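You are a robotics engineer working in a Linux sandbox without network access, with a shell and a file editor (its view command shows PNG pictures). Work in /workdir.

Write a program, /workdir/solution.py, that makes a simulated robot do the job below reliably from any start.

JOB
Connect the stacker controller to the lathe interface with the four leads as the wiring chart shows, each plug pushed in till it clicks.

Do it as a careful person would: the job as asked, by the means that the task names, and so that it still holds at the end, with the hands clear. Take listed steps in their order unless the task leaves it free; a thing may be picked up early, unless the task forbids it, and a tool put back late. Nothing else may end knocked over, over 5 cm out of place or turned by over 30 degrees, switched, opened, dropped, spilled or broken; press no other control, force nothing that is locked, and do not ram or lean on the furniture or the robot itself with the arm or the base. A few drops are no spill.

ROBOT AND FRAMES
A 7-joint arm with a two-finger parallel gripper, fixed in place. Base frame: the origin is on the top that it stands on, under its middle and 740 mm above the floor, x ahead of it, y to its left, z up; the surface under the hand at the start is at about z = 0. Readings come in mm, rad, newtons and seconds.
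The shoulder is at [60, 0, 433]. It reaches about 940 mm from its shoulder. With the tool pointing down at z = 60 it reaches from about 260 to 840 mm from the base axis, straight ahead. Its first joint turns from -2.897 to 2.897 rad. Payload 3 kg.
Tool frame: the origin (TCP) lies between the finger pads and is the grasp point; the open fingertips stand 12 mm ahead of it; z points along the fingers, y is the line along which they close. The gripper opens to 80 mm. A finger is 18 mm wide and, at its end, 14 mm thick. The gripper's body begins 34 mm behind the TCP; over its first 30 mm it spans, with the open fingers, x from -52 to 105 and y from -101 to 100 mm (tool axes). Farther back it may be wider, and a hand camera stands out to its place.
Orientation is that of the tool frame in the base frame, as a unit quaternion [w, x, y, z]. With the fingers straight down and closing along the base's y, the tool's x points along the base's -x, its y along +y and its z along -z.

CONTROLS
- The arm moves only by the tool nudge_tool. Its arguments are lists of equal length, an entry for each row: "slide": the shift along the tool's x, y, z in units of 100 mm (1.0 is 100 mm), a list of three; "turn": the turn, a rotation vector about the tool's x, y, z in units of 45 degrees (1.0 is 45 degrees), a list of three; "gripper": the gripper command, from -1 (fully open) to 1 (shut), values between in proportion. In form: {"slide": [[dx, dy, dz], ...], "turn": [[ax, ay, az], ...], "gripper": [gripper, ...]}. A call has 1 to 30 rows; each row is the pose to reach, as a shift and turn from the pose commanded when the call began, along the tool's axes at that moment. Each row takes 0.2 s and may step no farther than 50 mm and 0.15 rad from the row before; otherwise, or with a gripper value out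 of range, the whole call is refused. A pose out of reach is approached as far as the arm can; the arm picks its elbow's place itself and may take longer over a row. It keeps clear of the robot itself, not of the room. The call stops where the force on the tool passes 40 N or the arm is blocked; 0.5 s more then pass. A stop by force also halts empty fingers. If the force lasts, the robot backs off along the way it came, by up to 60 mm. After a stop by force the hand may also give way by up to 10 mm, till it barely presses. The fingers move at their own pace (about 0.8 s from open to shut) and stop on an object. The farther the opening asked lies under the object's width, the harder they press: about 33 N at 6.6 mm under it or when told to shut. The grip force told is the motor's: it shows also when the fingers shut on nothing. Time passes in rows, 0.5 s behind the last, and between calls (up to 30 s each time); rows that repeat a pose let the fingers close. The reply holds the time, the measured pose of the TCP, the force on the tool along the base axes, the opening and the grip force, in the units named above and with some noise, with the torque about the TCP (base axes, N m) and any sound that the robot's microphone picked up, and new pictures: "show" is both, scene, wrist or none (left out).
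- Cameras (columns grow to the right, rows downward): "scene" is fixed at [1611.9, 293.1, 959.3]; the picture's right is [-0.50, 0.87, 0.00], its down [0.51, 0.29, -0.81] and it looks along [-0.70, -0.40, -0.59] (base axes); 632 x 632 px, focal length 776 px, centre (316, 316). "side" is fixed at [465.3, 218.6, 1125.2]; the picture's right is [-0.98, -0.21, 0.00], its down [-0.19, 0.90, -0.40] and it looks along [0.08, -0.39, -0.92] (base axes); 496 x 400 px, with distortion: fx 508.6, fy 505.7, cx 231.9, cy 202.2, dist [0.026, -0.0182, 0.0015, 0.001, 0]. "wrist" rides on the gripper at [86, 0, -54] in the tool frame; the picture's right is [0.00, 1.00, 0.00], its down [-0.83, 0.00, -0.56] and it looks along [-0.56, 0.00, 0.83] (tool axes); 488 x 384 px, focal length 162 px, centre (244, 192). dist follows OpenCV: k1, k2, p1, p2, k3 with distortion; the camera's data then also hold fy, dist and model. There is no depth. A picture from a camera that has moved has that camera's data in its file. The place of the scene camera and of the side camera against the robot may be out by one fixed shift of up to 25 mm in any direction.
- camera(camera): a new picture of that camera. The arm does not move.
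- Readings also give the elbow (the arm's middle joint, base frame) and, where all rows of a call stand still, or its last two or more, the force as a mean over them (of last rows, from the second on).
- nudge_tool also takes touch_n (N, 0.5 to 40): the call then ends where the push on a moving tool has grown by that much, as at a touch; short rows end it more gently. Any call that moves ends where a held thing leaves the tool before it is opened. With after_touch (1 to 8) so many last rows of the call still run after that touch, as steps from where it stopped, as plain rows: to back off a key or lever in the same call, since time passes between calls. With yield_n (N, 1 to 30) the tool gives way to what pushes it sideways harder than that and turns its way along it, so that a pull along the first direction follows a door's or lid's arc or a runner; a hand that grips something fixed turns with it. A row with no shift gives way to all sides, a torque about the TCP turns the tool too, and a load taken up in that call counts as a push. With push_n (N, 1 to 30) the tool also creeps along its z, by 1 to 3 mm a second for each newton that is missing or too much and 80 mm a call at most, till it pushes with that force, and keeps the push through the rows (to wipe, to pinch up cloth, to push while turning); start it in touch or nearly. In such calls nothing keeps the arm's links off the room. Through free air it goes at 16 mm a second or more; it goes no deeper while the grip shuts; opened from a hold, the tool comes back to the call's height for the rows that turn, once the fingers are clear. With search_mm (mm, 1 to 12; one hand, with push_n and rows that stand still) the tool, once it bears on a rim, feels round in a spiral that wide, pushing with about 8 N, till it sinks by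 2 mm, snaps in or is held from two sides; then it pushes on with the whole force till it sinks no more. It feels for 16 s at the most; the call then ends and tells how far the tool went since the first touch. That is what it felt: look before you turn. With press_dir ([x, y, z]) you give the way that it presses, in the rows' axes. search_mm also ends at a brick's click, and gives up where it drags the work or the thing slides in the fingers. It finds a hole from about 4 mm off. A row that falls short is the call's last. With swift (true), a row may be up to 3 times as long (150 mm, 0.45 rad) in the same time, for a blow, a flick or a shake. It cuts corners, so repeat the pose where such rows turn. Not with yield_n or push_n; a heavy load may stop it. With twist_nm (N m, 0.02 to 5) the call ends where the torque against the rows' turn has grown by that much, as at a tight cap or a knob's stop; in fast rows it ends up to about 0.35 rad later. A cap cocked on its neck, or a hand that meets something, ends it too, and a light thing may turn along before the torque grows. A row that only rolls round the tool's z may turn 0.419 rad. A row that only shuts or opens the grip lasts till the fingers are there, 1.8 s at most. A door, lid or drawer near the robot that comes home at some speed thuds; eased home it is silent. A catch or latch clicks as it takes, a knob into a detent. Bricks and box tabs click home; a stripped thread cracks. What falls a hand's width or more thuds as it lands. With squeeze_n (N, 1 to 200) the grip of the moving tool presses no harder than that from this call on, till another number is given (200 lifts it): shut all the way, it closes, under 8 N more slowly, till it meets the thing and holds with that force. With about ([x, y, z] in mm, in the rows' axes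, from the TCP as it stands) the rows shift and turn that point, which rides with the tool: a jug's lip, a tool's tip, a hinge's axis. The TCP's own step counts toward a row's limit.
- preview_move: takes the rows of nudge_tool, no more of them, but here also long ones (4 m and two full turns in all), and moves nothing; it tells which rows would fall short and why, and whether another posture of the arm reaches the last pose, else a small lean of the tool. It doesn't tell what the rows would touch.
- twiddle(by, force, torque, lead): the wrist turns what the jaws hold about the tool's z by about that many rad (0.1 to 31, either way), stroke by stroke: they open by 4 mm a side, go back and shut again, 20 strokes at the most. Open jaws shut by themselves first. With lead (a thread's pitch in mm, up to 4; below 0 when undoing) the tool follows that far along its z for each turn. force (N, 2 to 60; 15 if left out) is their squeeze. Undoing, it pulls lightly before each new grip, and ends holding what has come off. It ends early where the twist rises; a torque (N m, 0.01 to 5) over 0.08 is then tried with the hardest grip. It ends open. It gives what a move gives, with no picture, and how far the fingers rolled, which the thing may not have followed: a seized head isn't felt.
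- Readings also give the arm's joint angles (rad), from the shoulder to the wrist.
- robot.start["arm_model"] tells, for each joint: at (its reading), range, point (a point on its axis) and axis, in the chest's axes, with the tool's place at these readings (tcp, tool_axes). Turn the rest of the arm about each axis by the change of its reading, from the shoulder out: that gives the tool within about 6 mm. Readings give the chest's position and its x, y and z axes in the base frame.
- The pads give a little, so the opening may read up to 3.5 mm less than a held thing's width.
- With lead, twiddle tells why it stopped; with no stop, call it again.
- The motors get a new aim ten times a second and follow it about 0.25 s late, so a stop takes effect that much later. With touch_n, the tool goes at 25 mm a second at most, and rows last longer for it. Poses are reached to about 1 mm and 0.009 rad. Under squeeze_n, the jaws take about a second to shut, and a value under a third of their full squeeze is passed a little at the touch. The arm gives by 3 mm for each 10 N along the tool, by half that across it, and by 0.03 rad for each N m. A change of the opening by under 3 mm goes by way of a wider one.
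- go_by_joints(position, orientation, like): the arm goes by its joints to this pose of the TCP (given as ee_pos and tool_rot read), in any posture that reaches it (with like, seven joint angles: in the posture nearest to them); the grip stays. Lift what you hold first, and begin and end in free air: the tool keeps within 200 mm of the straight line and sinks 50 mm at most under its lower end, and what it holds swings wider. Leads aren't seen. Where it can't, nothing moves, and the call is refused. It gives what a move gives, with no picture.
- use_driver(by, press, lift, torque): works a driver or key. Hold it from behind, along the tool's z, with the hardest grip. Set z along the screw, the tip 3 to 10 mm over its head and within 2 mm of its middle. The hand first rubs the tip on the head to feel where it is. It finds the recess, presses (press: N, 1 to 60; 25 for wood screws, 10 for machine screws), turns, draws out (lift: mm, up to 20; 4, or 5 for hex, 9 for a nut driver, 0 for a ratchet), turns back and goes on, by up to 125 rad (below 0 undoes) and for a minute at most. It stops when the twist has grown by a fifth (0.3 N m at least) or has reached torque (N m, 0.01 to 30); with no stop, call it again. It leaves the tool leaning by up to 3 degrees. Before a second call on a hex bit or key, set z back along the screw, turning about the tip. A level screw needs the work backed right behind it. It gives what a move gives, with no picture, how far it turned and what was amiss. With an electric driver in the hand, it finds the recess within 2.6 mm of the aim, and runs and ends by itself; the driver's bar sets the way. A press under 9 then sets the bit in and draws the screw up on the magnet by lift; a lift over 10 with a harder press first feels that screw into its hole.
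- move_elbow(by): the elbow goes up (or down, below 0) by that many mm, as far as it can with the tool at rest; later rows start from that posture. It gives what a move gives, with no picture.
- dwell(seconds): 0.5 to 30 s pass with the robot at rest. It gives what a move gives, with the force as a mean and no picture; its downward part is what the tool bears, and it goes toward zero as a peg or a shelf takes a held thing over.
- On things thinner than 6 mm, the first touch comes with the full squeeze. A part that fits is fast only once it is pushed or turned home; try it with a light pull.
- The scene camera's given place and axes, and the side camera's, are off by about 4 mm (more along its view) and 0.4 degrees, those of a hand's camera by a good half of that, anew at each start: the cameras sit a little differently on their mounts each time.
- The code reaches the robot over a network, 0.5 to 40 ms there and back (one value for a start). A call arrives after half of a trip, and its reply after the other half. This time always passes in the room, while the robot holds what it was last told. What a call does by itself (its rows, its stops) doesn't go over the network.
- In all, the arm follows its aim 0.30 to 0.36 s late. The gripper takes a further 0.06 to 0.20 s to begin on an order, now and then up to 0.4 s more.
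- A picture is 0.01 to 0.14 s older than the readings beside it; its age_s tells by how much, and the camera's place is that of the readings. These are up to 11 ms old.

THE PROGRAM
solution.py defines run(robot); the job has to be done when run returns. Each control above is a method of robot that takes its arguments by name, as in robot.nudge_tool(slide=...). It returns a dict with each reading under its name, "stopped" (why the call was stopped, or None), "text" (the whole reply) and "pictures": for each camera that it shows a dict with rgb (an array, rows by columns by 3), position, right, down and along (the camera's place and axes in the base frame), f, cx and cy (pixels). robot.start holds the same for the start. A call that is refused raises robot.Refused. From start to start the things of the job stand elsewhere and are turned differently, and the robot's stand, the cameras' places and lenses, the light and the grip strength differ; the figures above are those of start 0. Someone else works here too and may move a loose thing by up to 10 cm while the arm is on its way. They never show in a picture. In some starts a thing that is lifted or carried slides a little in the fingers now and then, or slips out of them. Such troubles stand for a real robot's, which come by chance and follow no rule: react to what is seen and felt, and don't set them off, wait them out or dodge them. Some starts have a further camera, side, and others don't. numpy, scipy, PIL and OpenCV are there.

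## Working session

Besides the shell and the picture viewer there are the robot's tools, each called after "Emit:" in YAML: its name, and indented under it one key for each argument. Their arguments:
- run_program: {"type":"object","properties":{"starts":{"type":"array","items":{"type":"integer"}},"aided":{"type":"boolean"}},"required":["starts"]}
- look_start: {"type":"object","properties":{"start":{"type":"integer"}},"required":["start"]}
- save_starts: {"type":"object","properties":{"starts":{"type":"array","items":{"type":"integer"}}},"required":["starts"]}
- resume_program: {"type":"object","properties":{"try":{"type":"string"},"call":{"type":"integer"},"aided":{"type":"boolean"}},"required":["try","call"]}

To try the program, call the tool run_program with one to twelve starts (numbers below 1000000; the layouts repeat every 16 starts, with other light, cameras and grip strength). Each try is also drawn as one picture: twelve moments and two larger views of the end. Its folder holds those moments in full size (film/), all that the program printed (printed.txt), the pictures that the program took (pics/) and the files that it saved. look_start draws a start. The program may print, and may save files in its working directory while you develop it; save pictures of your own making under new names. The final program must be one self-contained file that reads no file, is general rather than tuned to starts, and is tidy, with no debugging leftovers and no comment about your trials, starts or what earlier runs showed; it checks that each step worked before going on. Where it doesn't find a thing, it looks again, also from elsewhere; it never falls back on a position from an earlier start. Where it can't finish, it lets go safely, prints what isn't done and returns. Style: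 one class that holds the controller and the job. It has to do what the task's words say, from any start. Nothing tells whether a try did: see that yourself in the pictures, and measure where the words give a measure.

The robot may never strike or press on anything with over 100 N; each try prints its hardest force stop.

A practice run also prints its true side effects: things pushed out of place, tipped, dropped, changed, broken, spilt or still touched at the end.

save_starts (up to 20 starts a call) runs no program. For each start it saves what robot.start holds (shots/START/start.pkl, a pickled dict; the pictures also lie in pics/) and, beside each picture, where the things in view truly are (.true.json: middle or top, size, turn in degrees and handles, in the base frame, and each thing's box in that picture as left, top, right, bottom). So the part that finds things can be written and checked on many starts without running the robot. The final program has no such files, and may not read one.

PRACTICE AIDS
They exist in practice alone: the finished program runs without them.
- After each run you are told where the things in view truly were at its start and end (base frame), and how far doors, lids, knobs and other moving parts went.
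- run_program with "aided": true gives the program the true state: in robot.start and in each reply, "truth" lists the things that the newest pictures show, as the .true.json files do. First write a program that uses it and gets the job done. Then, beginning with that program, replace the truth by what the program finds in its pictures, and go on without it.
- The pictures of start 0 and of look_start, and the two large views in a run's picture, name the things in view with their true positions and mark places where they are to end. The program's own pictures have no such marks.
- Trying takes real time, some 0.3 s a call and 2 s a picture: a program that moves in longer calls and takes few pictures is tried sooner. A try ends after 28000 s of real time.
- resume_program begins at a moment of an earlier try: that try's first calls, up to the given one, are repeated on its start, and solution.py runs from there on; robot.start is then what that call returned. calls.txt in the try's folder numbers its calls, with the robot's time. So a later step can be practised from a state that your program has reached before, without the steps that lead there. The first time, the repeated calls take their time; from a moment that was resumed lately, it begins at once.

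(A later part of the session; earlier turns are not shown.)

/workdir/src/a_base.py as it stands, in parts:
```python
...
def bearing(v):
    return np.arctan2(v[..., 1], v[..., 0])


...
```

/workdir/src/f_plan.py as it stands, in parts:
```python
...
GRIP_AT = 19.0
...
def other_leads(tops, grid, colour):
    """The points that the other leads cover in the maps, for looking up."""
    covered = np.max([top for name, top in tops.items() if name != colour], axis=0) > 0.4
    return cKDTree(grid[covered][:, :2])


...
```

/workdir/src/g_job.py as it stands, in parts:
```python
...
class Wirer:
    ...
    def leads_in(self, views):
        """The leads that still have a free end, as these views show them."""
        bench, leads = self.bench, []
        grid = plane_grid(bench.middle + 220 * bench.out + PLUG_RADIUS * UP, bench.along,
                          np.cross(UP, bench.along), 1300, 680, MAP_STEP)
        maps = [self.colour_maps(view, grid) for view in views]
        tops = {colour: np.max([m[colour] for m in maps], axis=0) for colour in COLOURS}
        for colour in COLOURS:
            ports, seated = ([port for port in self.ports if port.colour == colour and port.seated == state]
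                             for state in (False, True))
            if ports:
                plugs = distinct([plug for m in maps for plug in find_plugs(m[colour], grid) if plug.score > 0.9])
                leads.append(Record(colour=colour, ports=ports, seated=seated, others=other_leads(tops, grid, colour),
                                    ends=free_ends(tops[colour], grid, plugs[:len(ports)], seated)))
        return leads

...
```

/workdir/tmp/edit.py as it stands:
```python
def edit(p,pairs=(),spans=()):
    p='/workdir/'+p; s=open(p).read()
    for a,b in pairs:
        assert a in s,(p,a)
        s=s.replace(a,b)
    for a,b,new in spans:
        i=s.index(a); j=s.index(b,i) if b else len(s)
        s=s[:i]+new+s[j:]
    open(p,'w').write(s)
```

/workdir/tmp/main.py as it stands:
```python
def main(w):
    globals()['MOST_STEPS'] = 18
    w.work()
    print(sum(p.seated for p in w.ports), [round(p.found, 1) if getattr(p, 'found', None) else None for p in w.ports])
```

```bash
cd /workdir && cat src/d_leads.py src/e_room.py src/e_sarm.py
```

```text
# ---------------------------------------------------------------- plugs and leads

# Places along a plug, counted from where its cable enters.
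TAPER_END, COLOUR_END, COLLAR_END, PLUG_LENGTH = 10.0, 32.0, 41.0, 53.0
PLUG_RADIUS, TAIL_RADIUS, CABLE_RADIUS = 7.0, 3.3, 2.25
CABLE_LENGTH, LINK = 520.0, 20.0
MAP_STEP = 2.0
FRONT_POINTS = 11


def plug_radius(along):
    return np.interp(along, [0, TAPER_END], [TAIL_RADIUS, PLUG_RADIUS])


def plug_template(angle):
    """Weights that give about 1 on a plug's coloured part lying at this angle in a map."""
    grid = plane_grid(0 * UP, level(0), level(np.pi / 2), 64, 64, MAP_STEP)
    along, aside = grid @ level(angle) + 18, np.abs(grid @ level(angle + np.pi / 2))
    edge = aside - plug_radius(along)
    parts = [(1.0, (along > 3) & (along < 31) & (edge < -0.5)),
             (-0.6, (along > -8) & (along < 31) & (edge > 3) & (aside < 15)),
             (-0.6, (along > 36) & (along < 48) & (aside < 8)),
             (0.25, (along > -12) & (along < 0) & (aside < 3))]
    return sum(weight * part / part.sum() for weight, part in parts).astype(np.float32)


PLUG_ANGLES = np.radians(np.arange(0, 360, 7.5))
PLUG_TEMPLATES = [plug_template(angle) for angle in PLUG_ANGLES]


def find_plugs(top, grid):
    """Plugs in one colour's map of the table, as rear end, direction and score."""
    top = np.minimum(top / 0.75, 1)
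    thick = cv2.GaussianBlur(top, (0, 0), 4.5 / MAP_STEP)
    padded = np.pad(top, 24)
    turn = bearing(grid[0, 1] - grid[0, 0])
    plugs = []
    for _ in range(8):
        r, c = np.unravel_index(thick.argmax(), thick.shape)
        if thick[r, c] < 0.45:
            break
        scores = np.array([cv2.matchTemplate(padded[r:r + 49, c:c + 49], template, cv2.TM_CCORR)
                           for template in PLUG_TEMPLATES])
        i, dr, dc = np.unravel_index(scores.argmax(), scores.shape)
        middle = grid[np.clip(r + dr - 8, 0, len(grid) - 1), np.clip(c + dc - 8, 0, grid.shape[1] - 1)]
        axis = level(PLUG_ANGLES[i] + turn)
        if scores.max() > 0.62:
            plugs.append(Record(rear=middle - 20 * axis, axis=axis, score=scores.max()))
        cv2.circle(thick, (int(c), int(r)), int(18 / MAP_STEP), 0, -1)
    return plugs


def plug_middle(plug):
    return plug.rear + 18 * plug.axis


def distinct(plugs):
    """The plugs without second sightings of the same one, the clearest first."""
    kept = []
    for plug in sorted(plugs, key=lambda p: -p.score):
        if all(np.linalg.norm(plug_middle(plug) - plug_middle(other)) > 24 for other in kept):
            kept.append(plug)
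    return kept


def outline_points(plug, eye):
    """Points on the outline of a plug's coloured part as seen from the eye, and their outward steps."""
    sight = eye - plug_middle(plug)
    toward = unit(sight - (sight @ plug.axis) * plug.axis)
    aside = np.cross(plug.axis, toward)
    along = np.r_[2.5:8.6:1.5, 12:29.1:1.5]
    sides = [(plug.rear + s * plug.axis + sign * plug_radius(s) * aside, sign * aside)
             for s in along for sign in (1, -1)]
    front = [(plug.rear + COLOUR_END * plug.axis + PLUG_RADIUS * (np.cos(a) * toward + np.sin(a) * aside),
              plug.axis) for a in np.radians(np.linspace(-50, 50, FRONT_POINTS))]
    return np.array(sides + front).transpose(1, 0, 2)


def tint_image(view, colour):
    """The colour's share of each pixel, in proportion to how much of the pixel it covers."""
    rgb = view.rgb.astype(np.float32)
    hue = COLOURS[colour][0]
    return (0.866 * (rgb[..., 0] - rgb[..., 1]) * np.cos(hue)
            + ((rgb[..., 0] + rgb[..., 1]) / 2 - rgb[..., 2]) * np.sin(hue)).astype(np.float32)


def fit_plug(view, colour, guess, slack):
    """Fits a plug to its colour's outline, in the plane of the guess. Slack holds how far it may be
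    from the guess: along and aside in mm, and in yaw. Returns None where the outline isn't there."""
    frame = np.array([guess.axis, unit(np.cross(UP, guess.axis))])
    tint = tint_image(view, colour)

    def moved(x):
        axis = unit(np.array([1, x[2]]) @ frame)
        return Record(rear=plug_middle(guess) + x[:2] @ frame - 18 * axis, axis=axis)

    def edges(plug, reach):
        points, steps = outline_points(plug, view.place)
        offsets = np.arange(-reach, reach + 0.01, 0.1)
        profile = sample(view, tint, points[:, None] + offsets[:, None] * steps[:, None])
        fall = -ndimage.gaussian_filter1d(profile, 5, axis=1, order=1, mode='nearest')
        index = fall.argmax(axis=1)
        good = (fall.max(axis=1) > max(0.25 * np.median(fall.max(axis=1)), 0.2)) & (abs(offsets[index]) < reach - 0.5)
        normals = project(view, points + steps) - project(view, points)
        return (project(view, points + offsets[index, None] * steps),
                normals / np.linalg.norm(normals, axis=1, keepdims=True) * good[:, None])

    def misses(x):
        return ((project(view, outline_points(moved(x), view.place)[0]) - pixels) * normals).sum(axis=1) / 0.5

    x = np.zeros(3)
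    for reach in (7.0, 4.0, 2.5):
        pixels, normals = edges(moved(x), reach)
        x = least_squares(lambda x: np.r_[np.arcsinh(misses(x)), x / slack], x, x_scale=slack).x
    off = np.where(normals.any(axis=1), np.abs(misses(x)), np.inf)
    return moved(x) if np.median(off[-FRONT_POINTS:]) < 2.5 and np.quantile(off[:-FRONT_POINTS], 0.35) < 5 else None


def trace_cable(top, grid, starts, headings, length):
    """The smooth line of this length that follows a colour's map best, from one of these starts."""
    image = np.minimum(cv2.GaussianBlur(top, (0, 0), 1) / 0.4, 1)
    frame = np.array([grid[1, 0] - grid[0, 0], grid[0, 1] - grid[0, 0]]).T / MAP_STEP ** 2
    lines, scores, turns = starts[:, None], np.zeros(len(starts)), np.radians(np.arange(-40, 41, 4))
    for _ in range(int(length / LINK)):
        headings = (headings[:, None] + turns).ravel()
        lines = np.repeat(lines, len(turns), axis=0)
        probes = lines[:, -1] + np.linspace(LINK / 4, LINK, 4)[:, None, None] * level(headings)
        seen = ndimage.map_coordinates(image, np.moveaxis((probes - grid[0, 0]) @ frame, -1, 0), order=1)
        scores = (scores[:, None] - 0.7 * turns ** 2).ravel() + seen.mean(axis=0)
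        order = np.argsort(-scores)
        cells = np.c_[probes[-1, order, :2] / 3, headings[order] / 0.2].round()
        kept = order[np.sort(np.unique(cells, axis=0, return_index=True)[1])[:250]]
        lines, scores, headings = np.hstack([lines, probes[-1][:, None]])[kept], scores[kept], headings[kept]
    return lines[0]


# ---------------------------------------------------------------- poses, and the room that the hand needs
# A pose is [x, y, z, heading, lean]: the TCP, the bearing of the hand's camera side, and
# how far the fingers lean that way from straight down.

WRIST_MIDDLE, WRIST_SWING = np.radians(228), np.radians(160)
ROW_TURN = 0.11


def make_pose(point, z, heading, lean):
    """The pose over a point, with the heading counted in the way that the wrist can turn to it."""
    middle = bearing(point - SHOULDER) + WRIST_MIDDLE
    return np.stack(np.broadcast_arrays(point[..., 0], point[..., 1], z, middle + wrap(heading - middle), lean), -1)


def shifted(pose, ahead=0.0, up=0.0, left=0.0):
    step = ahead * level(pose[3]) + left * level(pose[3] + np.pi / 2) + up * UP
    return pose + np.r_[step, 0, 0]


def raised(pose, z):
    return np.r_[pose[:2], max(pose[2], z), pose[3:]]


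def tool_axes(pose):
    ahead, lean = level(pose[..., 3]), pose[..., 4:]
    x = ahead * np.cos(lean) + UP * np.sin(lean)
    z = ahead * np.sin(lean) - UP * np.cos(lean)
    return np.stack([x, np.cross(z, x), z], axis=-1)


def line(start, goal, step, bulge=0.0):
    """Rows that lead from start to goal, bowed away from the robot by bulge."""
    way = goal - start
    count = max((np.linalg.norm(way[:3]) + np.pi * bulge) / step, np.linalg.norm(way[3:]) / ROW_TURN)
    shares = np.linspace(0, 1, int(count) + 2)[1:, None]
    rows = start + shares * way
    rows[:, :3] += bulge * np.sin(np.pi * shares) * level(bearing((start + goal)[:3] / 2 - SHOULDER))
    return rows


def through(start, stops, step):
    """Rows that lead from start through all the stops."""
    return np.vstack([line(a, b, step) for a, b in zip([start, *stops], stops)])


def shell_points(*ranges):
    """Points on the surface of a block, given as (from, to, count) along each axis."""
    points = np.stack(np.meshgrid(*[np.linspace(*r) for r in ranges]), axis=-1).reshape(-1, 3)
    return points[((points == points.min(axis=0)) | (points == points.max(axis=0))).any(axis=1)]


HAND_POINTS = np.vstack([shell_points((-9, 9, 2), (-28, 28, 5), (-24, 12, 3)),
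                         shell_points((-31, 31, 4), (-101, 101, 13), (-100, -34, 3)),
                         shell_points((-52, -40, 2), (-20, 20, 3), (-95, -45, 2)),
                         shell_points((50, 99, 3), (-22, 22, 3), (-90, -46, 2)),
                         shell_points((-55, 55, 3), (-55, 55, 3), (-260, -130, 3))])


def block(corner, axes, size):
    """An obstacle that spans size along the three axes from its corner."""
    axes, half = np.column_stack(axes), np.array(size) / 2
    return Record(middle=corner + axes @ half, axes=axes, half=half)


def upright_block(foot, facing, depth, width, height):
    """An obstacle behind the middle of its front lower edge; with a depth below 0, before it."""
    across = level(facing + np.pi / 2)
    return block(foot - across * width / 2, [-np.sign(depth) * level(facing), across, UP], [abs(depth), width, height])


ROBOT_BLOCKS = [block(np.array([-160, -130, 0]), np.eye(3), [320, 350, 100]),
                block(np.array([-110, -90, 0]), np.eye(3), [250, 180, 520]),
                block(np.array([-45, 130, 0]), np.eye(3), [90, 90, 1100])]


def distance_to(points, obstacles):
    """How far the points are from the nearest obstacle; below 0 inside one."""
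    nearest = np.full(points.shape[:-1], np.inf)
    for obstacle in obstacles:
        out = np.abs((points - obstacle.middle) @ obstacle.axes) - obstacle.half
        nearest = np.minimum(nearest, np.linalg.norm(np.maximum(out, 0), axis=-1) + np.minimum(out.max(axis=-1), 0))
    return nearest


def hand_clearance(places, axes, obstacles):
    return distance_to(places[..., None, :] + HAND_POINTS @ np.swapaxes(axes, -1, -2), obstacles).min(axis=-1)


def clearance(poses, obstacles):
    return hand_clearance(poses[..., :3], tool_axes(poses), obstacles)


def reach_margin(poses):
    """Roughly how far the poses lie inside the arm's reach and the wrist's swing."""
    z = tool_axes(poses)[..., 2]
    to_shoulder = SHOULDER - (poses[..., :3] - 210 * z)
    along = (to_shoulder * z).sum(axis=-1)
    span = np.hypot(np.sqrt((to_shoulder ** 2).sum(axis=-1) - along ** 2) - 88, along)
    swing = np.abs(poses[..., 3] - bearing(poses[..., :3] - SHOULDER) - WRIST_MIDDLE)
    return np.min([span - 215, 705 - span, 200 * (WRIST_SWING - swing)], axis=0)


def hidden(eye, points, obstacles):
    """Which points the obstacles hide from the eye."""
    found = np.zeros(points.shape[:-1], bool)
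    for obstacle in obstacles:
        start, way = (eye - obstacle.middle) @ obstacle.axes, (points - eye) @ obstacle.axes + 1e-9
        first, second = (-obstacle.half - 4 - start) / way, (obstacle.half + 4 - start) / way
        enter, leave = np.minimum(first, second).max(axis=-1), np.maximum(first, second).min(axis=-1)
        found |= (enter < leave) & (enter < 1) & (leave > 0)
    return found


# ---------------------------------------------------------------- the arm's postures

def arm_of(start):
    """The arm's joint axes and tool, in the base frame, at the readings of the start."""
    model, chest, origin = start['arm_model'], np.array(start['chest axes']), np.array(start['chest position'])
    axes = np.array(model['axis']) @ chest
    return Record(at=np.array(model['at']), limits=np.transpose(model['range']),
                  points=np.array(model['point']) @ chest + origin, axes=axes / np.linalg.norm(axes, axis=1)[:, None],
                  tcp=model['tcp'] @ chest + origin, tool=(model['tool_axes'] @ chest).T)


def forward(arm, joints):
    """The tool's place, its axes and the Jacobian (in m and rad) at these joint angles."""
    turn, shift, points, axes = np.eye(3), np.zeros(3), [], []
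    for point, axis, own in zip(arm.points, arm.axes, Rotation.from_rotvec(arm.axes * (joints - arm.at)[:, None]).as_matrix()):
        points.append(turn @ point + shift)
        axes.append(turn @ axis)
        turn = turn @ own
        shift = points[-1] - turn @ point
    place = turn @ arm.tcp + shift
    return place, turn @ arm.tool, np.vstack([np.cross(axes, place - points).T / 1000, np.transpose(axes)])


def step_toward(arm, joints, pose, count, weights=1.0):
    """Least-motion steps of the joints toward the pose. Also tells whether they get there."""
    axes = tool_axes(pose)
    for _ in range(count):
        place, tool, jacobian = forward(arm, joints)
        miss = np.r_[(pose[:3] - place) / 1000, Rotation.from_matrix(axes @ tool.T).as_rotvec()]
        jacobian = jacobian * weights
        step = jacobian.T @ np.linalg.solve(jacobian @ jacobian.T + 1e-5 * np.eye(6), miss)
        joints = joints + step / max(1, np.abs(step).max() / 0.4)
        if np.abs(step).max() < 0.02:
            return joints, True
    return joints, False


def ease_along(arm, joints, rows):
    """How far the joints stay from their ends, from sudden swings and from a flat elbow along the rows."""
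    ease = 1.0
    for row in rows:
        before, (joints, arrived) = joints, step_toward(arm, joints, row, 5)
        ease = min(ease, *(joints - arm.limits[0]), *(arm.limits[1] - joints), joints[3] - 0.5, 3 - joints[3],
                   0.45 - np.abs(joints - before).max(), 1.1 - abs(joints[2]), 1 if arrived else -1)
        if ease < 0:
            break
    return ease


def best_posture(arm, rows):
    """The joint angles at the first row from which all the rows are easiest to follow, or None."""
    azimuth, best = bearing(rows[0, :3] - SHOULDER), (0, None)
    for swivel in (0.3, 0.0, 0.6, -0.3, -0.6):
        for roll in (0.0, -1.5, 1.5):
            seed = [azimuth - 0.6 * swivel, 0.5, swivel, 2.2, roll, 0.7, np.pi + azimuth - rows[0, 3] - 0.8 * roll]
            joints, arrived = step_toward(arm, np.array(seed), rows[0], 25, np.arange(7) != 2)
            ease = ease_along(arm, joints, rows) if arrived else 0
            if ease > 0.17:
                return joints
            best = max(best, (ease, joints), key=lambda option: option[0])
    return best[1] if best[0] > 0.02 else None
```

```bash
cd /workdir && cat src/f_plan.py src/c_chart.py; cat tmp/maps.py tmp/why.py tmp/env.py tmp/pics.py
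```

```text
# ---------------------------------------------------------------- planning
# A plan holds a grasp, the stops that the hand then passes, a cost, and the port if it ends at one.

LEANS = np.radians([25, 35])
GRIP_AT = 19.0
PLUG_JAWS, CABLE_JAWS = 22.0, 14.0
STAGE_GAP = 35.0
STIFF_PART = 70.0
ZONE_ALONG, ZONE_OUT = 430.0, 420.0
SHIFT_COST = 90.0


def table_grasp(point, heading, lean):
    """The pose over a point with the fingertips just above the table."""
    return make_pose(point, 12 * np.cos(lean) + 9 * np.abs(np.sin(lean)) + 1, heading, lean)


def plug_grasp(plug, lean):
    return table_grasp(plug.rear + GRIP_AT * plug.axis, bearing(plug.axis), lean)


def stage_pose(port, lean):
    """The pose that holds a plug a little before its socket."""
    place = port.hole + (STAGE_GAP + PLUG_LENGTH - GRIP_AT) * level(port.facing)
    return make_pose(place, SOCKET_Z + 9, port.facing + np.pi, lean)


def pose_for_plug(held, tip, axis):
    """The pose that brings the tip of the plug in the hand to a point, level and along the axis."""
    pose = make_pose(tip, 0, bearing(axis) + np.arcsin(held.axis[1]), np.arctan2(held.axis[2], held.axis[0]))
    pose[:3] = tip - tool_axes(pose) @ (held.rear + PLUG_LENGTH * held.axis)
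    return pose


def room_for(poses, obstacles):
    return np.minimum(clearance(poses, obstacles) - 6, reach_margin(poses))


def other_leads(tops, grid, colour):
    """The points that the other leads cover in the maps, for looking up."""
    covered = np.max([top for name, top in tops.items() if name != colour], axis=0) > 0.4
    return cKDTree(grid[covered][:, :2])


def finger_gap(others, poses, jaws):
    """How far fingers this wide apart, and a plug's nose before them, stay from the points of other leads."""
    outline = [(ahead, left) for ahead in (-9, 2, 13) for left in np.linspace(-jaws / 2 - 14, jaws / 2 + 14, 9)]
    outline = np.array(outline + [(ahead, left) for ahead in (20, 28) for left in (-3, 3)] * (jaws == PLUG_JAWS))
    ahead, left = level(poses[..., None, 3]), level(poses[..., None, 3] + np.pi / 2)
    points = poses[..., None, :3] + outline[:, :1] * ahead + outline[:, 1:] * left
    return others.query(points[..., :2], distance_upper_bound=60)[0].min(axis=-1).clip(max=60) - 2.5


def free_ends(top, grid, plugs, seated):
    """A lead's free ends, each with the cable's line from there on, whether its plug was recognised or not."""
    def unseen(cable):
        return Record(rear=cable[0], axis=unit(cable[0] - cable[1]), cable=cable, seen=False)

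    ends = [Record(rear=plug.rear, axis=plug.axis, seen=True,
                   cable=trace_cable(top, grid, plug.rear[None], bearing(-plug.axis[None]), CABLE_LENGTH))
            for plug in plugs]
    if seated and not ends:
        starts = at_height(seated[0].hole, PLUG_RADIUS) + 90 * level(seated[0].facing) + fan((8, 16, 24, 32))
        ends = [unseen(trace_cable(top, grid, starts, np.full(len(starts), seated[0].facing), CABLE_LENGTH - 40)[::-1])]
    if not ends and top.max() > 0.3:
        thickest = grid.reshape(-1, 3)[cv2.GaussianBlur(top, (0, 0), 2).argmax()]
        ends = [unseen(trace_cable(top, grid, np.tile(thickest, (6, 1)), np.arange(6.0), CABLE_LENGTH))]
    return ends + [unseen(ends[0].cable[::-1])] if len(ends) == 1 and not seated else ends


def outside_zone(points, bench):
    offsets = points[..., :3] - bench.middle
    return np.max([np.abs(offsets @ bench.along) - ZONE_ALONG, offsets @ bench.out - ZONE_OUT, -offsets @ bench.out], axis=0)


def awkwardness(plugs, doubt, lead, bench, obstacles):
    """How hard it is to pick up plugs that lie like these, give or take the doubt."""
    grasps = plug_grasp(plugs, LEANS[0])
    room, gap = room_for(grasps, obstacles), finger_gap(lead.others, grasps, PLUG_JAWS)
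    return (1.5 * np.clip(doubt - room, 0, 150) + 60 * (room < 0) + np.maximum(doubt / 2 - gap, 0) + 25 * (gap < 1)
            + 3 * np.maximum(outside_zone(plugs.rear, bench), 0))


def leash(z):
    """How far from under the hand's stiff end of a lead its other plug can lie."""
    return np.sqrt(np.maximum((CABLE_LENGTH + 2 * GRIP_AT - STIFF_PART) ** 2 - z ** 2, 1))


def towed(plug, ways):
    """Where a plug comes to lie when the lead's other plug is carried along each of the ways."""
    rear = np.tile(plug.rear, (len(ways), 1))
    nose = rear + PLUG_LENGTH * plug.axis
    for hand in np.moveaxis(ways, 1, 0):
        anchor = hand[:, :3] - STIFF_PART * level(hand[:, 3])
        anchor[:, 2] = rear[:, 2]
        away = np.linalg.norm(rear - anchor, axis=1)
        rear = anchor + (rear - anchor) * np.minimum(leash(hand[:, 2]) / away, 1)[:, None]
        nose = rear + PLUG_LENGTH * level(bearing(nose - rear))
    return Record(rear=rear, axis=(nose - rear) / PLUG_LENGTH)


def fan(distances):
    """Level steps of these lengths in all directions, and no step."""
    return np.vstack([0 * UP] + [d * level(np.radians(np.arange(0, 360, 22.5))) for d in distances])


def carrying_stops(grasp, stage, other, obstacles):
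    """Choices of stops from a grasp to before a socket: low ones, and high ones that tow the other plug."""
    outward = np.r_[level(bearing((grasp + stage)[:3] / 2 - SHOULDER)), 0, 0]
    overs = [shifted(stage, ahead, up, left) for ahead, up, left in ((-25, 60, 0), (0, 45, 0), (0, 45, 60), (0, 45, -60))]
    lift, over = shifted(grasp, up=45), max(overs, key=lambda over: min(room_for(over, obstacles), 10))
    stops = [[lift, *(raised(lift + share * (over - lift) + bow * outward, z) for share in (0.2, 0.65)), over, stage]
             for z in (110, 180) for bow in (0, 60, 130)]
    for z in (260, 360, 440) if other else ():
        peel = raised(grasp + np.r_[0.8 * (leash(0) - leash(z)) * unit(other.rear - at_height(grasp, PLUG_RADIUS)), 0, 0], z)
        stops += [[lift, peel, peel + np.r_[step, 0, 0], over, stage] for step in fan((70, 140, 220, 300, 400))
                  if level(bearing(other.rear - peel[:3] - step)) @ other.axis > 0]
    return np.array(stops)


def plan_connections(lead, end, bench, obstacles):
    """Ways to carry this end's plug to its socket that leave the other plug where it can be picked up."""
    other = next((other for other in lead.ends if other is not end), None)
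    port = max(lead.ports, key=lambda port: port.hole @ (end.rear - end.cable[-1]))
    plans = []
    for grasp in (plug_grasp(end, lean) for lean in LEANS):
        room, gap = room_for(grasp, obstacles), finger_gap(lead.others, grasp, PLUG_JAWS)
        if not end.seen or min(room, gap) < 0:
            continue
        stops, shares = carrying_stops(grasp, stage_pose(port, grasp[4]), other, obstacles), np.linspace(0, 1, 9)[1:, None]
        ways = (stops[:, :-1, None] * (1 - shares) + stops[:, 1:, None] * shares).reshape(len(stops), -1, 5)
        cost = 0.03 * np.linalg.norm(np.diff(stops[..., :3], axis=1), axis=2).sum(axis=1) + 40 * (grasp[4] - LEANS[0])
        cost += max(15 - room, 0) + 2 * max(6 - gap, 0)
        if other:
            plugs = towed(other, ways)
            doubt = np.minimum(8 + 0.5 * np.linalg.norm(plugs.rear - other.rear, axis=1), 60)
            cost += awkwardness(plugs, doubt, lead, bench, obstacles) + 40 * (not other.seen) * (doubt < 30)
            cost += 0.15 * np.maximum(350 - np.linalg.norm(plugs.rear - port.hole, axis=1), 0)
        usable = (reach_margin(ways).min(axis=1) > 0) & (outside_zone(stops[:, 2], bench) < 50)
        best = [i for i in np.argsort(cost) if usable[i]][:30]
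        best = [i for i in best if clearance(ways[i], obstacles).min() > 3]
        plans += [Record(lead=lead, plug=end, port=port, grasp=grasp, jaws=PLUG_JAWS, stops=stops[i], cost=cost[i])
                  for i in best[:4] + best[6:15:4]]
    return plans


def plan_shifts(lead, end, bench, obstacles):
    """Ways to take the lead at or near this end and lay the end where its plug can be picked up."""
    cable, plans = end.cable, []
    steps, turns = np.repeat(fan((40, 75, 110, 150)), 5, axis=0), np.tile(np.radians([-50, -25, 0, 25, 50]), 65)
    for index in [0] * end.seen + list(range(2, 18)):
        point, heading = cable[index], bearing(cable[index - 1] - cable[index + 1])
        if index == 0:
            point, heading = end.rear + GRIP_AT * end.axis, bearing(end.axis)
        grasps = np.array([table_grasp(point, heading + turn, lean) for lean in (0.0, *LEANS) for turn in (0, np.pi)])
        jaws = CABLE_JAWS if index else PLUG_JAWS
        room, gap = room_for(grasps, obstacles), finger_gap(lead.others, grasps, jaws)
        ease = np.minimum(room, 25) + 2 * np.minimum(gap, 6) - 10 * grasps[:, 4]
        usable = (room > 0) & (gap > 0)
        for k in [k for k in np.argsort(-ease) if usable[k]][:2]:
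            goals = grasps[k] + np.c_[steps, turns, 0 * turns]
            plugs = Record(rear=point + steps + Rotation.from_euler('z', turns).apply(end.rear - point),
                           axis=level(bearing(end.axis) + turns))
            inward = cable[min(index + 12, len(cable) - 1)]
            bend = wrap(bearing(point + steps - inward) - bearing(point - inward) - turns)
            sideways = np.abs(steps @ level(heading + np.pi / 2)) + index * LINK * np.abs(turns)
            cost = SHIFT_COST + 37 - ease[k] + awkwardness(plugs, 30 + 2 * index, lead, bench, obstacles) + 2 * index
            cost += 0.12 * np.linalg.norm(steps, axis=1) + 30 * bend ** 2 + 0.5 * sideways * (index / 10) ** 2
            cost += np.maximum(4 - finger_gap(lead.others, goals, jaws), 0)
            cost[(room_for(goals, obstacles) < 10) | (np.linalg.norm(plugs.rear - end.rear, axis=1) < 35)] = np.inf
            for port in lead.seated:
                cost[np.linalg.norm(point + steps - port.hole, axis=1) > CABLE_LENGTH - index * LINK - 10] = np.inf
            if np.isfinite(cost.min()):
                goal = goals[cost.argmin()]
                stops = np.array([shifted(grasps[k], up=45), shifted(goal, up=45), shifted(goal, up=15)])
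                plans.append(Record(lead=lead, plug=end, port=None, grasp=grasps[k], jaws=jaws, stops=stops,
                                    cost=cost.min()))
    return plans


def plan_for(lead, tried, bench, obstacles):
    """The ways to go on with a lead. Those like ones already tried cost more; half connected leads
    and those close before the sockets cost less."""
    def repeats(plan):
        return min(3, sum(bool(plan.port) == bool(old.port) and np.linalg.norm(plan.grasp[:2] - old.grasp[:2]) < 30
                          for old in tried))

    plans = [plan for end in lead.ends for plan in plan_connections(lead, end, bench, obstacles)]
    if not any(plan.cost < SHIFT_COST and not repeats(plan) for plan in plans):
        stuck = [end for end in lead.ends if all(plan.plug is not end or repeats(plan) for plan in plans)]
        plans += [plan for end in stuck for plan in plan_shifts(lead, end, bench, obstacles)]
    for plan in plans:
        offsets = plan.plug.cable - bench.middle
        nearness = np.maximum(offsets @ bench.out, np.abs(offsets @ bench.along) - BOX_WIDTH)
        plan.cost += 1.5 * min(np.quantile(nearness, 0.25), 150) * (not lead.seated) + 70 * repeats(plan)
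        plan.cost += 0 if plan.port else 20 * sum(not old.port for old in tried)
    return plans


# ---------------------------------------------------------------- the wiring chart

CHART_WIDTH, CHART_LENGTH, CHART_LEAN = 420.0, 297.0, np.radians(26)
CHART_ROWS = (184.0, 136.0, 88.0, 40.0)
CHART_BARS = (-102.0, -78.0, -54.0, 46.0, 64.0, 82.0)
CHART_GAPS = (-122.0, -24.0, 14.0, 104.0)
CHART_WORD = 143.0
LABEL_RISE = 27.0


def chart_axes(facing):
    """The directions to the right and up along the leaning card."""
    return level(facing + np.pi / 2), UP * np.cos(CHART_LEAN) - level(facing) * np.sin(CHART_LEAN)


def find_chart(view, near, facing):
    """The foot and bearing of a card with four coloured bars, or None."""
    colour = np.minimum(np.max(list(colour_images(view.rgb).values()), axis=0) / 0.7, 1)

    def search(middle, size, step, angles, image):
        feet = plane_grid(middle, level(0), level(np.pi / 2), size, size, step)
        best = Record(score=-1)
        for angle in angles:
            right, up = chart_axes(angle)

            def mean(places, heights):
                return np.mean([sample(view, image, feet + a * right + b * up)
                                for a in places for b in heights], axis=0)

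            rows = [mean(CHART_BARS, [b]) - mean(CHART_GAPS, [b]) - mean((-78, 64), (b - 16, b + 16))
                    for b in CHART_ROWS]
            scores = (np.min(rows, axis=0) + np.mean(rows, axis=0)) / 2
            if scores.max() > best.score:
                best = Record(score=scores.max(), facing=angle, foot=feet.reshape(-1, 3)[scores.argmax()])
        return best

    rough = search(at_height(near, 0), 1300, 8, facing + np.radians(np.arange(-40, 41, 5)),
                   cv2.GaussianBlur(colour, (0, 0), 1))
    chart = search(rough.foot, 50, 1.5, rough.facing + np.radians(np.arange(-5, 5.1, 0.5)), colour)
    return chart if chart.score > 0.4 else None


def word_picture(patch):
    """Light writing on a dark ground, cut to its outline and brought to one size."""
    if np.isnan(patch).any():
        return None
    ink = cv2.morphologyEx(cv2.GaussianBlur(patch, (0, 0), 1), cv2.MORPH_TOPHAT, np.ones((25, 25)))

    def extent(profile, share):
        inked = np.flatnonzero(profile > profile.min() + share * np.ptp(profile))
        return slice(inked[0], inked[-1] + 1)

    rows = extent(ink.mean(axis=1), 0.4)
    word = cv2.resize(ink[rows, extent(ink[rows].mean(axis=0), 0.25)], (72, 20), interpolation=cv2.INTER_AREA)
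    word = cv2.GaussianBlur(word, (0, 0), 1.3) - cv2.GaussianBlur(word, (0, 0), 6)
    return unit(word - word.mean())


def word_likeness(first, second):
    if first is None or second is None:
        return 0.0
    return float(cv2.matchTemplate(np.pad(first, ((1, 1), (3, 3))), second, cv2.TM_CCORR).max())


def socket_words(view, box):
    """The word above each socket of the box."""
    grey = np.exp(log_grey(view))
    return [word_picture(sample(view, grey, plane_grid(hole + LABEL_RISE * UP, box_across(box), -UP,
                                                       49, 20, 0.25), np.nan))
            for hole in sockets_of(box)]


def chart_rows(view, chart):
    """For each row of the chart, how strongly its bar has each colour, and its word."""
    right, up = chart_axes(chart.facing)
    images, grey = colour_images(view.rgb), np.exp(log_grey(view))
    colours, words = [], []
    for b in CHART_ROWS:
        bar = np.array([[chart.foot + a * right + b * up for a in CHART_BARS]])
        colours.append([sample(view, image, bar).mean() for image in images.values()])
        plate = plane_grid(chart.foot + CHART_WORD * right + b * up, right, -up, 90, 28, 0.45)
        words.append(word_picture(sample(view, grey, plate, np.nan)))
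    return np.array(colours), words


def best_pairing(scores):
    """The column for each row that gives the highest sum, and its lead over the next best."""
    ranked = sorted(permutations(range(4)), key=lambda order: -scores[range(4), order].sum())
    return ranked[0], scores[range(4), ranked[0]].sum() - scores[range(4), ranked[1]].sum()
exec(open('/workdir/tmp/env.py').read())
# maps.py run[:a:b] ...   one ortho map per look, with the plan that followed
ims=[]
COL=dict(zip(COLOURS,((255,120,120),(255,255,0),(0,255,0),(120,200,255))))
for arg in sys.argv[1:]:
    run,*r=arg.split(':'); L,S=loadlog(run); EV=pickle.load(open(f'/workdir/runs/{run}/ev.pkl','rb'))
    w=Wirer.__new__(Wirer); w.__dict__.update(vars(S)); w.ports=[]; obs=w.obstacles()
    b=S.bench; n=np.cross(UP,b.along); step=2.8
    grid=plane_grid(b.middle+230*b.out+5*UP-20*b.along,b.along,-n,980,540,step)
    px=lambda q:(int(((np.r_[q[:2],0]-grid[0,0])@b.along)/step),int(((np.r_[q[:2],0]-grid[0,0])@-n)/step))
    looks=[i for i,e in enumerate(EV) if e.kind=='look']
    for k,i in list(enumerate(looks))[slice(*map(int,r)) if r else slice(None)]:
        e=EV[i]; V=[pic(L,j,S.mount) for j in e.pics[:2]]; d=[np.linalg.norm(grid-v.place,axis=2) for v in V]
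        im=np.where((d[0]<d[1])[...,None],sample(V[0],V[0].rgb,grid),sample(V[1],V[1].rgb,grid)).copy()
        m=distance_to(grid,obs)<0; im[m]=im[m]//2
        for c,rear,axis,seen in e.ends: cv2.circle(im,px(rear+62*axis),2,COL[c] if seen else (255,0,255),-1)
        t=''
        if i+1<len(EV) and EV[i+1].kind!='look':
            p=EV[i+1]; pts=[px(q) for q in [p.grasp,*p.stops]]
            cv2.polylines(im,[np.array(pts)],False,(255,255,255),1); cv2.circle(im,pts[0],5,(255,255,255),1)
            if p.pred: cv2.arrowedLine(im,px(p.pred.rear[0]),px(p.pred.rear[0]+53*p.pred.axis[0]),(255,255,255),1,tipLength=.3)
            t=f'{p.colour} {p.kind} c{p.cost:.0f} z{p.stops[:,2].max():.0f}'
            cv2.putText(im,p.err[:50],(3,26),0,.4,(255,150,255),1)
        cv2.putText(im,f'{run.split("start")[1]}.{k} #{e.pics[0]} {t}',(3,12),0,.42,(255,255,0),1); ims.append(im)
save(grid_of(ims,4))
exec(open('/workdir/tmp/env.py').read())
# why.py run look_index : replays the planning of one step
def state(run,k):
    L,S=loadlog(run); EV=pickle.load(open(f'/workdir/runs/{run}/ev.pkl','rb'))
    w=Wirer.__new__(Wirer); w.__dict__.update(vars(S))
    i=[i for i,e in enumerate(EV) if e.kind=='look'][k]
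    for p in w.ports: p.seated=any(e.kind==p.side and e.colour==p.colour and not e.err for e in EV[:i] if e.kind!='look')
    w.note([x[2] for x in L[:EV[i].pics[-1]] if 'ee_pos' in x[2]][-1])
    return w,[pic(L,j,S.mount) for j in EV[i].pics]
if __name__=='__main__':
    w,views=state(sys.argv[1],int(sys.argv[2])); b=w.bench; obs=w.obstacles()
    uv=lambda p:(round((p[:3]-b.middle)@b.along),round((p[:3]-b.middle)@b.out))
    for l in w.leads_in(views):
        print(l.colour,[(uv(e.rear),round(np.degrees(wrap(bearing(e.axis)-bearing(b.along)))),e.seen,len(e.cable),[round(float(f)) for g in [plug_grasp(e,x) for x in LEANS] for f in (clearance(g,obs),reach_margin(g),finger_gap(l.others,g,PLUG_JAWS))]) for e in l.ends])
        for p in sorted(plan_for(l,[],b,obs),key=lambda p:p.cost)[:int(sys.argv[3]) if len(sys.argv)>3 else 4]:
            above=shifted(p.grasp,up=40); q=best_posture(w.arm,through(above,[above,p.grasp,*p.stops],40))
            print('   ','C' if p.port else 'S',round(p.cost),uv(p.grasp),'lean',round(np.degrees(p.grasp[4])),'->',uv(p.stops[2]),round(p.stops[:,2].max()),None if q is None else q.round(1))
import sys,pickle,time,glob,json,re; sys.path[:0]=['/workdir/tmp']
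from util import load,truth,pk
exec(''.join(open(f).read() for f in sorted(glob.glob('/workdir/src/[a-z]_*.py'))))
np.set_printoptions(suppress=True,precision=2,linewidth=200,legacy='1.25')
def loadlog(run):
    L=pickle.load(open(f'/workdir/runs/{run}/log.pkl','rb'))
    return L,Record(**pickle.load(open(f'/workdir/runs/{run}/state.pkl','rb')))
def pic(L,i,mount=np.zeros(6),cam='wrist'):
    p=dict(L[i][2]['pictures'][cam])
    if isinstance(p['rgb'],bytes): p['rgb']=cv2.imdecode(np.frombuffer(p['rgb'],np.uint8),1)
    v=make_view(p)
    return remounted(v,mount) if cam=='wrist' else v
def grid_of(ims,cols):
    h=max(i.shape[0] for i in ims); w=max(i.shape[1] for i in ims); rows=-(-len(ims)//cols); c=np.zeros((rows*h,cols*w,3),np.uint8)
    for n,i in enumerate(ims): c[n//cols*h:n//cols*h+i.shape[0],n%cols*w:n%cols*w+i.shape[1]]=i
    return c
def save(im,f='/workdir/tmp/m.png'): cv2.imwrite(f,np.ascontiguousarray(im[:,:,::-1]))
exec(open('/workdir/tmp/env.py').read())
# pics.py run scale cols idx[@l,t,r,b] ...   idx may be run:idx
run=sys.argv[1]; k=float(sys.argv[2]); cols=int(sys.argv[3]); ims=[]; cache={}
for a in sys.argv[4:]:
    crop=None; r=run
    if '@' in a: a,c=a.split('@'); crop=list(map(int,c.split(',')))
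    if ':' in a: r,a=a.split(':')
    if r not in cache: cache[r]=loadlog(r)[0]
    L=cache[r]; cam=list(L[int(a)][2]['pictures'])[0]; im=pic(L,int(a),cam=cam).rgb
    if crop: im=im[crop[1]:crop[3],crop[0]:crop[2]]
    kk=k*(0.62 if cam=='scene' and not crop else 1)
    im=cv2.resize(im,None,fx=kk,fy=kk,interpolation=cv2.INTER_CUBIC if kk>1 else cv2.INTER_AREA); cv2.putText(im,f'{r[4:]} #{a}',(3,14),0,.45,(255,255,0),1); ims.append(im)
save(grid_of(ims,cols))
```

```bash
cd /workdir && cat > tmp/e1.py <<'EOF'
exec(open('/workdir/tmp/edit.py').read())
edit('src/g_job.py', pairs=[("""                leads.append(Record(colour=colour, ports=ports, seated=seated, others=other_leads(tops, grid, colour),
""","""                leads.append(Record(colour=colour, ports=ports, seated=seated, others=other_leads(tops, grid, colour),
                                    own=cKDTree(grid[tops[colour] > 0.25]),
""")])
edit('src/f_plan.py', pairs=[("""        if index == 0:
            point, heading = end.rear + GRIP_AT * end.axis, bearing(end.axis)
""","""        if index == 0:
            point, heading = end.rear + GRIP_AT * end.axis, bearing(end.axis)
        if lead.own.query(point)[0] > 3:
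            continue
""")])
EOF
python3 tmp/e1.py; sed -i 's/= 18/= 24/' tmp/main.py; tmp/build.sh main
```

```text
built
```

Emit:
run_program:
  starts: [0,1,5,9]

```text
start 0: the program ran to its end; ended at 381 s after 198 calls; force stops 0; side effects: none; picture: runs/015_start0/film.png
truly, at the start (base frame, mm): yellow lead middle [552.0, -181.0, 3.0]; yellow plug middle [830.0, -125.0, 7.0], turned -86.0 degrees; yellow plug middle [271.0, -225.0, 7.0], turned -80.0 degrees; blue lead middle [540.0, -150.0, 5.0]; blue plug middle [818.0, -208.0, 7.0], turned -95.0 degrees; blue plug middle [260.0, -97.0, 7.0], turned -96.0 degrees; red lead middle [399.0, -288.0, 3.0]; red plug middle [682.0, -309.0, 7.0], turned -93.0 degrees; red plug middle [115.0, -266.0, 7.0], turned -93.0 degrees; green lead middle [432.0, -138.0, 3.0]; green plug middle [712.0, -127.0, 7.0], turned -95.0 degrees; green plug middle [151.0, -136.0, 7.0], turned -101.0 degrees
truly, at the end (base frame, mm): yellow lead middle [482.0, -212.0, 21.0]; yellow plug middle [660.0, -334.0, 49.0], turned -82.0 degrees; yellow plug middle [340.0, -334.0, 49.0], turned 91.0 degrees; blue lead middle [437.0, -220.0, 24.0]; blue plug middle [610.0, -335.0, 50.0], turned -153.0 degrees; blue plug middle [240.0, -334.0, 49.0], turned 177.0 degrees; red lead middle [480.0, -189.0, 23.0]; red plug middle [560.0, -334.0, 50.0], turned 57.0 degrees; red plug middle [390.0, -335.0, 50.0], turned 167.0 degrees; green lead middle [403.0, -195.0, 23.0]; green plug middle [510.0, -334.0, 49.0], turned -84.0 degrees; green plug middle [290.0, -335.0, 50.0], turned 152.0 degrees; wiring chart middle [921.0, -515.0, 133.0], turned 174.0 degrees
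Trying again: the arm fell short: stopped in row 8: the held thing left the tool; the commanded pose is now the measured one.
8 [1.9, 1.3, 0.6, 1.3, 0.5, 1.1, 1.6, 1.2]
real 290 calls 198

start 1: the program ran to its end; ended at 495 s after 246 calls; force stops 0; side effects: none; picture: runs/015_start1/film.png
truly, at the start (base frame, mm): yellow lead middle [337.0, 304.0, 3.0]; yellow plug middle [364.0, 586.0, 7.0], turned -4.0 degrees; yellow plug middle [311.0, 23.0, 7.0], turned 0.0 degrees; blue lead middle [197.0, 308.0, 4.0]; blue plug middle [164.0, 556.0, 7.0], turned 153.0 degrees; blue plug middle [266.0, 53.0, 7.0], turned -10.0 degrees; red lead middle [300.0, 409.0, 4.0]; red plug middle [268.0, 690.0, 7.0], turned 8.0 degrees; red plug middle [339.0, 128.0, 7.0], turned -2.0 degrees; green lead middle [202.0, 327.0, 3.0]; green plug middle [202.0, 611.0, 7.0], turned 0.0 degrees; green plug middle [192.0, 44.0, 7.0], turned -1.0 degrees
truly, at the end (base frame, mm): yellow lead middle [257.0, 448.0, 20.0]; yellow plug middle [385.0, 610.0, 50.0], turned 78.0 degrees; yellow plug middle [385.0, 290.0, 50.0], turned -105.0 degrees; blue lead middle [270.0, 377.0, 26.0]; blue plug middle [385.0, 560.0, 50.0], turned 90.0 degrees; red lead middle [239.0, 430.0, 23.0]; red plug middle [385.0, 510.0, 50.0], turned -84.0 degrees; red plug middle [385.0, 340.0, 50.0], turned -133.0 degrees; green lead middle [245.0, 353.0, 25.0]; green plug middle [385.0, 460.0, 50.0], turned 85.0 degrees; green plug middle [385.0, 240.0, 50.0], turned 53.0 degrees; wiring chart middle [541.0, 886.0, 133.0], turned -99.0 degrees
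8 [1.2, 1.0, 1.2, 1.2, 1.0, 1.0, 0.9, 1.3]
real 366 calls 246

start 5: the program ran to its end; ended at 476 s after 246 calls; force stops 0; side effects: none; picture: runs/015_start5/film.png
truly, at the start (base frame, mm): yellow lead middle [350.0, -206.0, 3.0]; yellow plug middle [634.0, -190.0, 7.0], turned -86.0 degrees; yellow plug middle [66.0, -221.0, 7.0], turned -85.0 degrees; blue lead middle [572.0, -9.0, 3.0]; blue plug middle [855.0, 20.0, 7.0], turned -83.0 degrees; blue plug middle [289.0, -39.0, 7.0], turned -83.0 degrees; red lead middle [552.0, -238.0, 3.0]; red plug middle [836.0, -234.0, 7.0], turned -88.0 degrees; red plug middle [267.0, -242.0, 7.0], turned -88.0 degrees; green lead middle [554.0, -109.0, 3.0]; green plug middle [837.0, -82.0, 7.0], turned -83.0 degrees; green plug middle [270.0, -137.0, 7.0], turned -83.0 degrees
truly, at the end (base frame, mm): yellow lead middle [507.0, -157.0, 23.0]; yellow plug middle [660.0, -285.0, 50.0], turned 180.0 degrees; yellow plug middle [340.0, -284.0, 49.0], turned -177.0 degrees; blue lead middle [413.0, -121.0, 17.0]; blue plug middle [587.0, -200.0, 7.0], turned -160.0 degrees; blue plug middle [240.0, -280.0, 49.0], turned 132.0 degrees; red lead middle [474.0, -139.0, 22.0]; red plug middle [560.0, -285.0, 50.0], turned -28.0 degrees; red plug middle [390.0, -285.0, 50.0], turned -119.0 degrees; green lead middle [420.0, -149.0, 23.0]; green plug middle [511.0, -282.0, 49.0], turned -33.0 degrees; green plug middle [290.0, -284.0, 50.0], turned 90.0 degrees
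8 [1.3, 1.8, None, 6.1, 1.3, 1.4, 3.3, 1.2]
real 370 calls 246

start 9: the program ran to its end; ended at 414 s after 213 calls; force stops 0; side effects: none; picture: runs/015_start9/film.png
truly, at the start (base frame, mm): yellow lead middle [470.0, -247.0, 4.0]; yellow plug middle [749.0, -295.0, 7.0], turned -91.0 degrees; yellow plug middle [191.0, -207.0, 7.0], turned -88.0 degrees; blue lead middle [492.0, -106.0, 3.0]; blue plug middle [776.0, -95.0, 7.0], turned -87.0 degrees; blue plug middle [207.0, -116.0, 7.0], turned -87.0 degrees; red lead middle [500.0, -201.0, 4.0]; red plug middle [782.0, -183.0, 7.0], turned -81.0 degrees; red plug middle [233.0, -152.0, 7.0], turned 179.0 degrees; green lead middle [371.0, -249.0, 5.0]; green plug middle [643.0, -176.0, 8.0], turned -155.0 degrees; green plug middle [89.0, -260.0, 7.0], turned -94.0 degrees
truly, at the end (base frame, mm): yellow lead middle [450.0, -207.0, 26.0]; yellow plug middle [610.0, -335.0, 50.0], turned -73.0 degrees; yellow plug middle [290.0, -335.0, 50.0], turned 113.0 degrees; blue lead middle [375.0, -217.0, 28.0]; blue plug middle [560.0, -335.0, 50.0], turned -169.0 degrees; blue plug middle [190.0, -335.0, 50.0], turned 131.0 degrees; red lead middle [459.0, -196.0, 26.0]; red plug middle [510.0, -335.0, 50.0], turned -130.0 degrees; red plug middle [340.0, -335.0, 50.0], turned 168.0 degrees; green lead middle [342.0, -201.0, 21.0]; green plug middle [460.0, -335.0, 50.0], turned -36.0 degrees; green plug middle [240.0, -335.0, 50.0], turned 161.0 degrees
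8 [0.6, 0.4, 0.4, 0.6, 0.8, 0.6, 0.6, 0.7]
real 301 calls 213
```

```bash
cd /workdir && python3 tmp/maps.py 015_start5 && grep -n "PLAN\|! plan\|depth_in\|push_force" runs/015_start5/log.txt | cut -c1-110 | head -90
```

```text
32:@ PLAN 1 red stacker cost 175 [ 831.8 -235.4   15.7  360.    25. ] top 260
50:= depth_in 3.25 (0.0s)
51:= depth_in 3.25 (0.0s)
53:= depth_in 3.25 (0.0s)
54:= push_force 3.76 (0.0s)
56:= push_force 17.82 (0.0s)
67:@ PLAN 3 red shift cost 120 [476.4 -83.3  13.  244.    0. ] top 58
86:@ PLAN 5 red lathe cost 8 [ 459.2 -140.3   15.7  247.5   25. ] top 119
101:= depth_in 3.52 (0.0s)
102:= depth_in 3.52 (0.0s)
104:= depth_in 3.52 (0.0s)
105:= push_force 3.88 (0.0s)
107:= push_force 21.28 (0.0s)
118:@ PLAN 7 green lathe cost 230 [ 273.8 -136.9   15.7  187.5   25. ] top 110
135:= depth_in 2.97 (0.0s)
136:= depth_in 2.97 (0.0s)
138:= depth_in 2.97 (0.0s)
139:= push_force 3.43 (0.0s)
141:= push_force 21.84 (0.0s)
152:@ PLAN 9 green stacker cost 11 [755.9 -89.4  15.7 360.   25. ] top 119
170:= depth_in 3.47 (0.0s)
171:= depth_in 3.47 (0.0s)
173:= depth_in 3.47 (0.0s)
174:= push_force 4.16 (0.0s)
176:= push_force 17.75 (0.0s)
187:@ PLAN 11 blue stacker cost 237 [853.9  18.5  15.7 367.5  25. ] top 119
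205:= depth_in 3.06 (0.0s)
206:= depth_in 3.06 (0.0s)
208:= depth_in 3.06 (0.0s)
209:= push_force 3.73 (0.0s)
211:= push_force 19.19 (0.0s)
222:@ PLAN 13 blue lathe cost 9 [263.8 -44.7  15.7 202.5  25. ] top 110
237:= depth_in 3.78 (0.0s)
238:= depth_in 3.78 (0.0s)
240:= depth_in 3.78 (0.0s)
241:= push_force 3.89 (0.0s)
243:= push_force 19.53 (0.0s)
256:@ PLAN 15 yellow shift cost 321 [ 471.4 -187.    15.7  356.5   25. ] top 61
277:@ PLAN 17 yellow stacker cost 260 [ 751.8 -187.1   15.7  345.    25. ] top 440
295:= depth_in 2.56 (0.0s)
296:= depth_in 2.56 (0.0s)
298:= depth_in 2.56 (0.0s)
299:= push_force 3.60 (0.0s)
301:= push_force 17.16 (0.0s)
314:@ PLAN 19 yellow shift cost 111 [540.6 -21.4  13.  253.9   0. ] top 58
334:@ PLAN 21 yellow shift cost 128 [529.2  15.2  13.  225.5   0. ] top 58
353:@ PLAN 23 yellow lathe cost 8 [ 490.7 -144.2   15.7  277.5   25. ] top 119
368:= depth_in -1.15 (0.0s)
370:= depth_in 4.66 (0.0s)
372:= depth_in 4.66 (0.0s)
373:= push_force 7.10 (0.0s)
375:= push_force 16.02 (0.0s)
```

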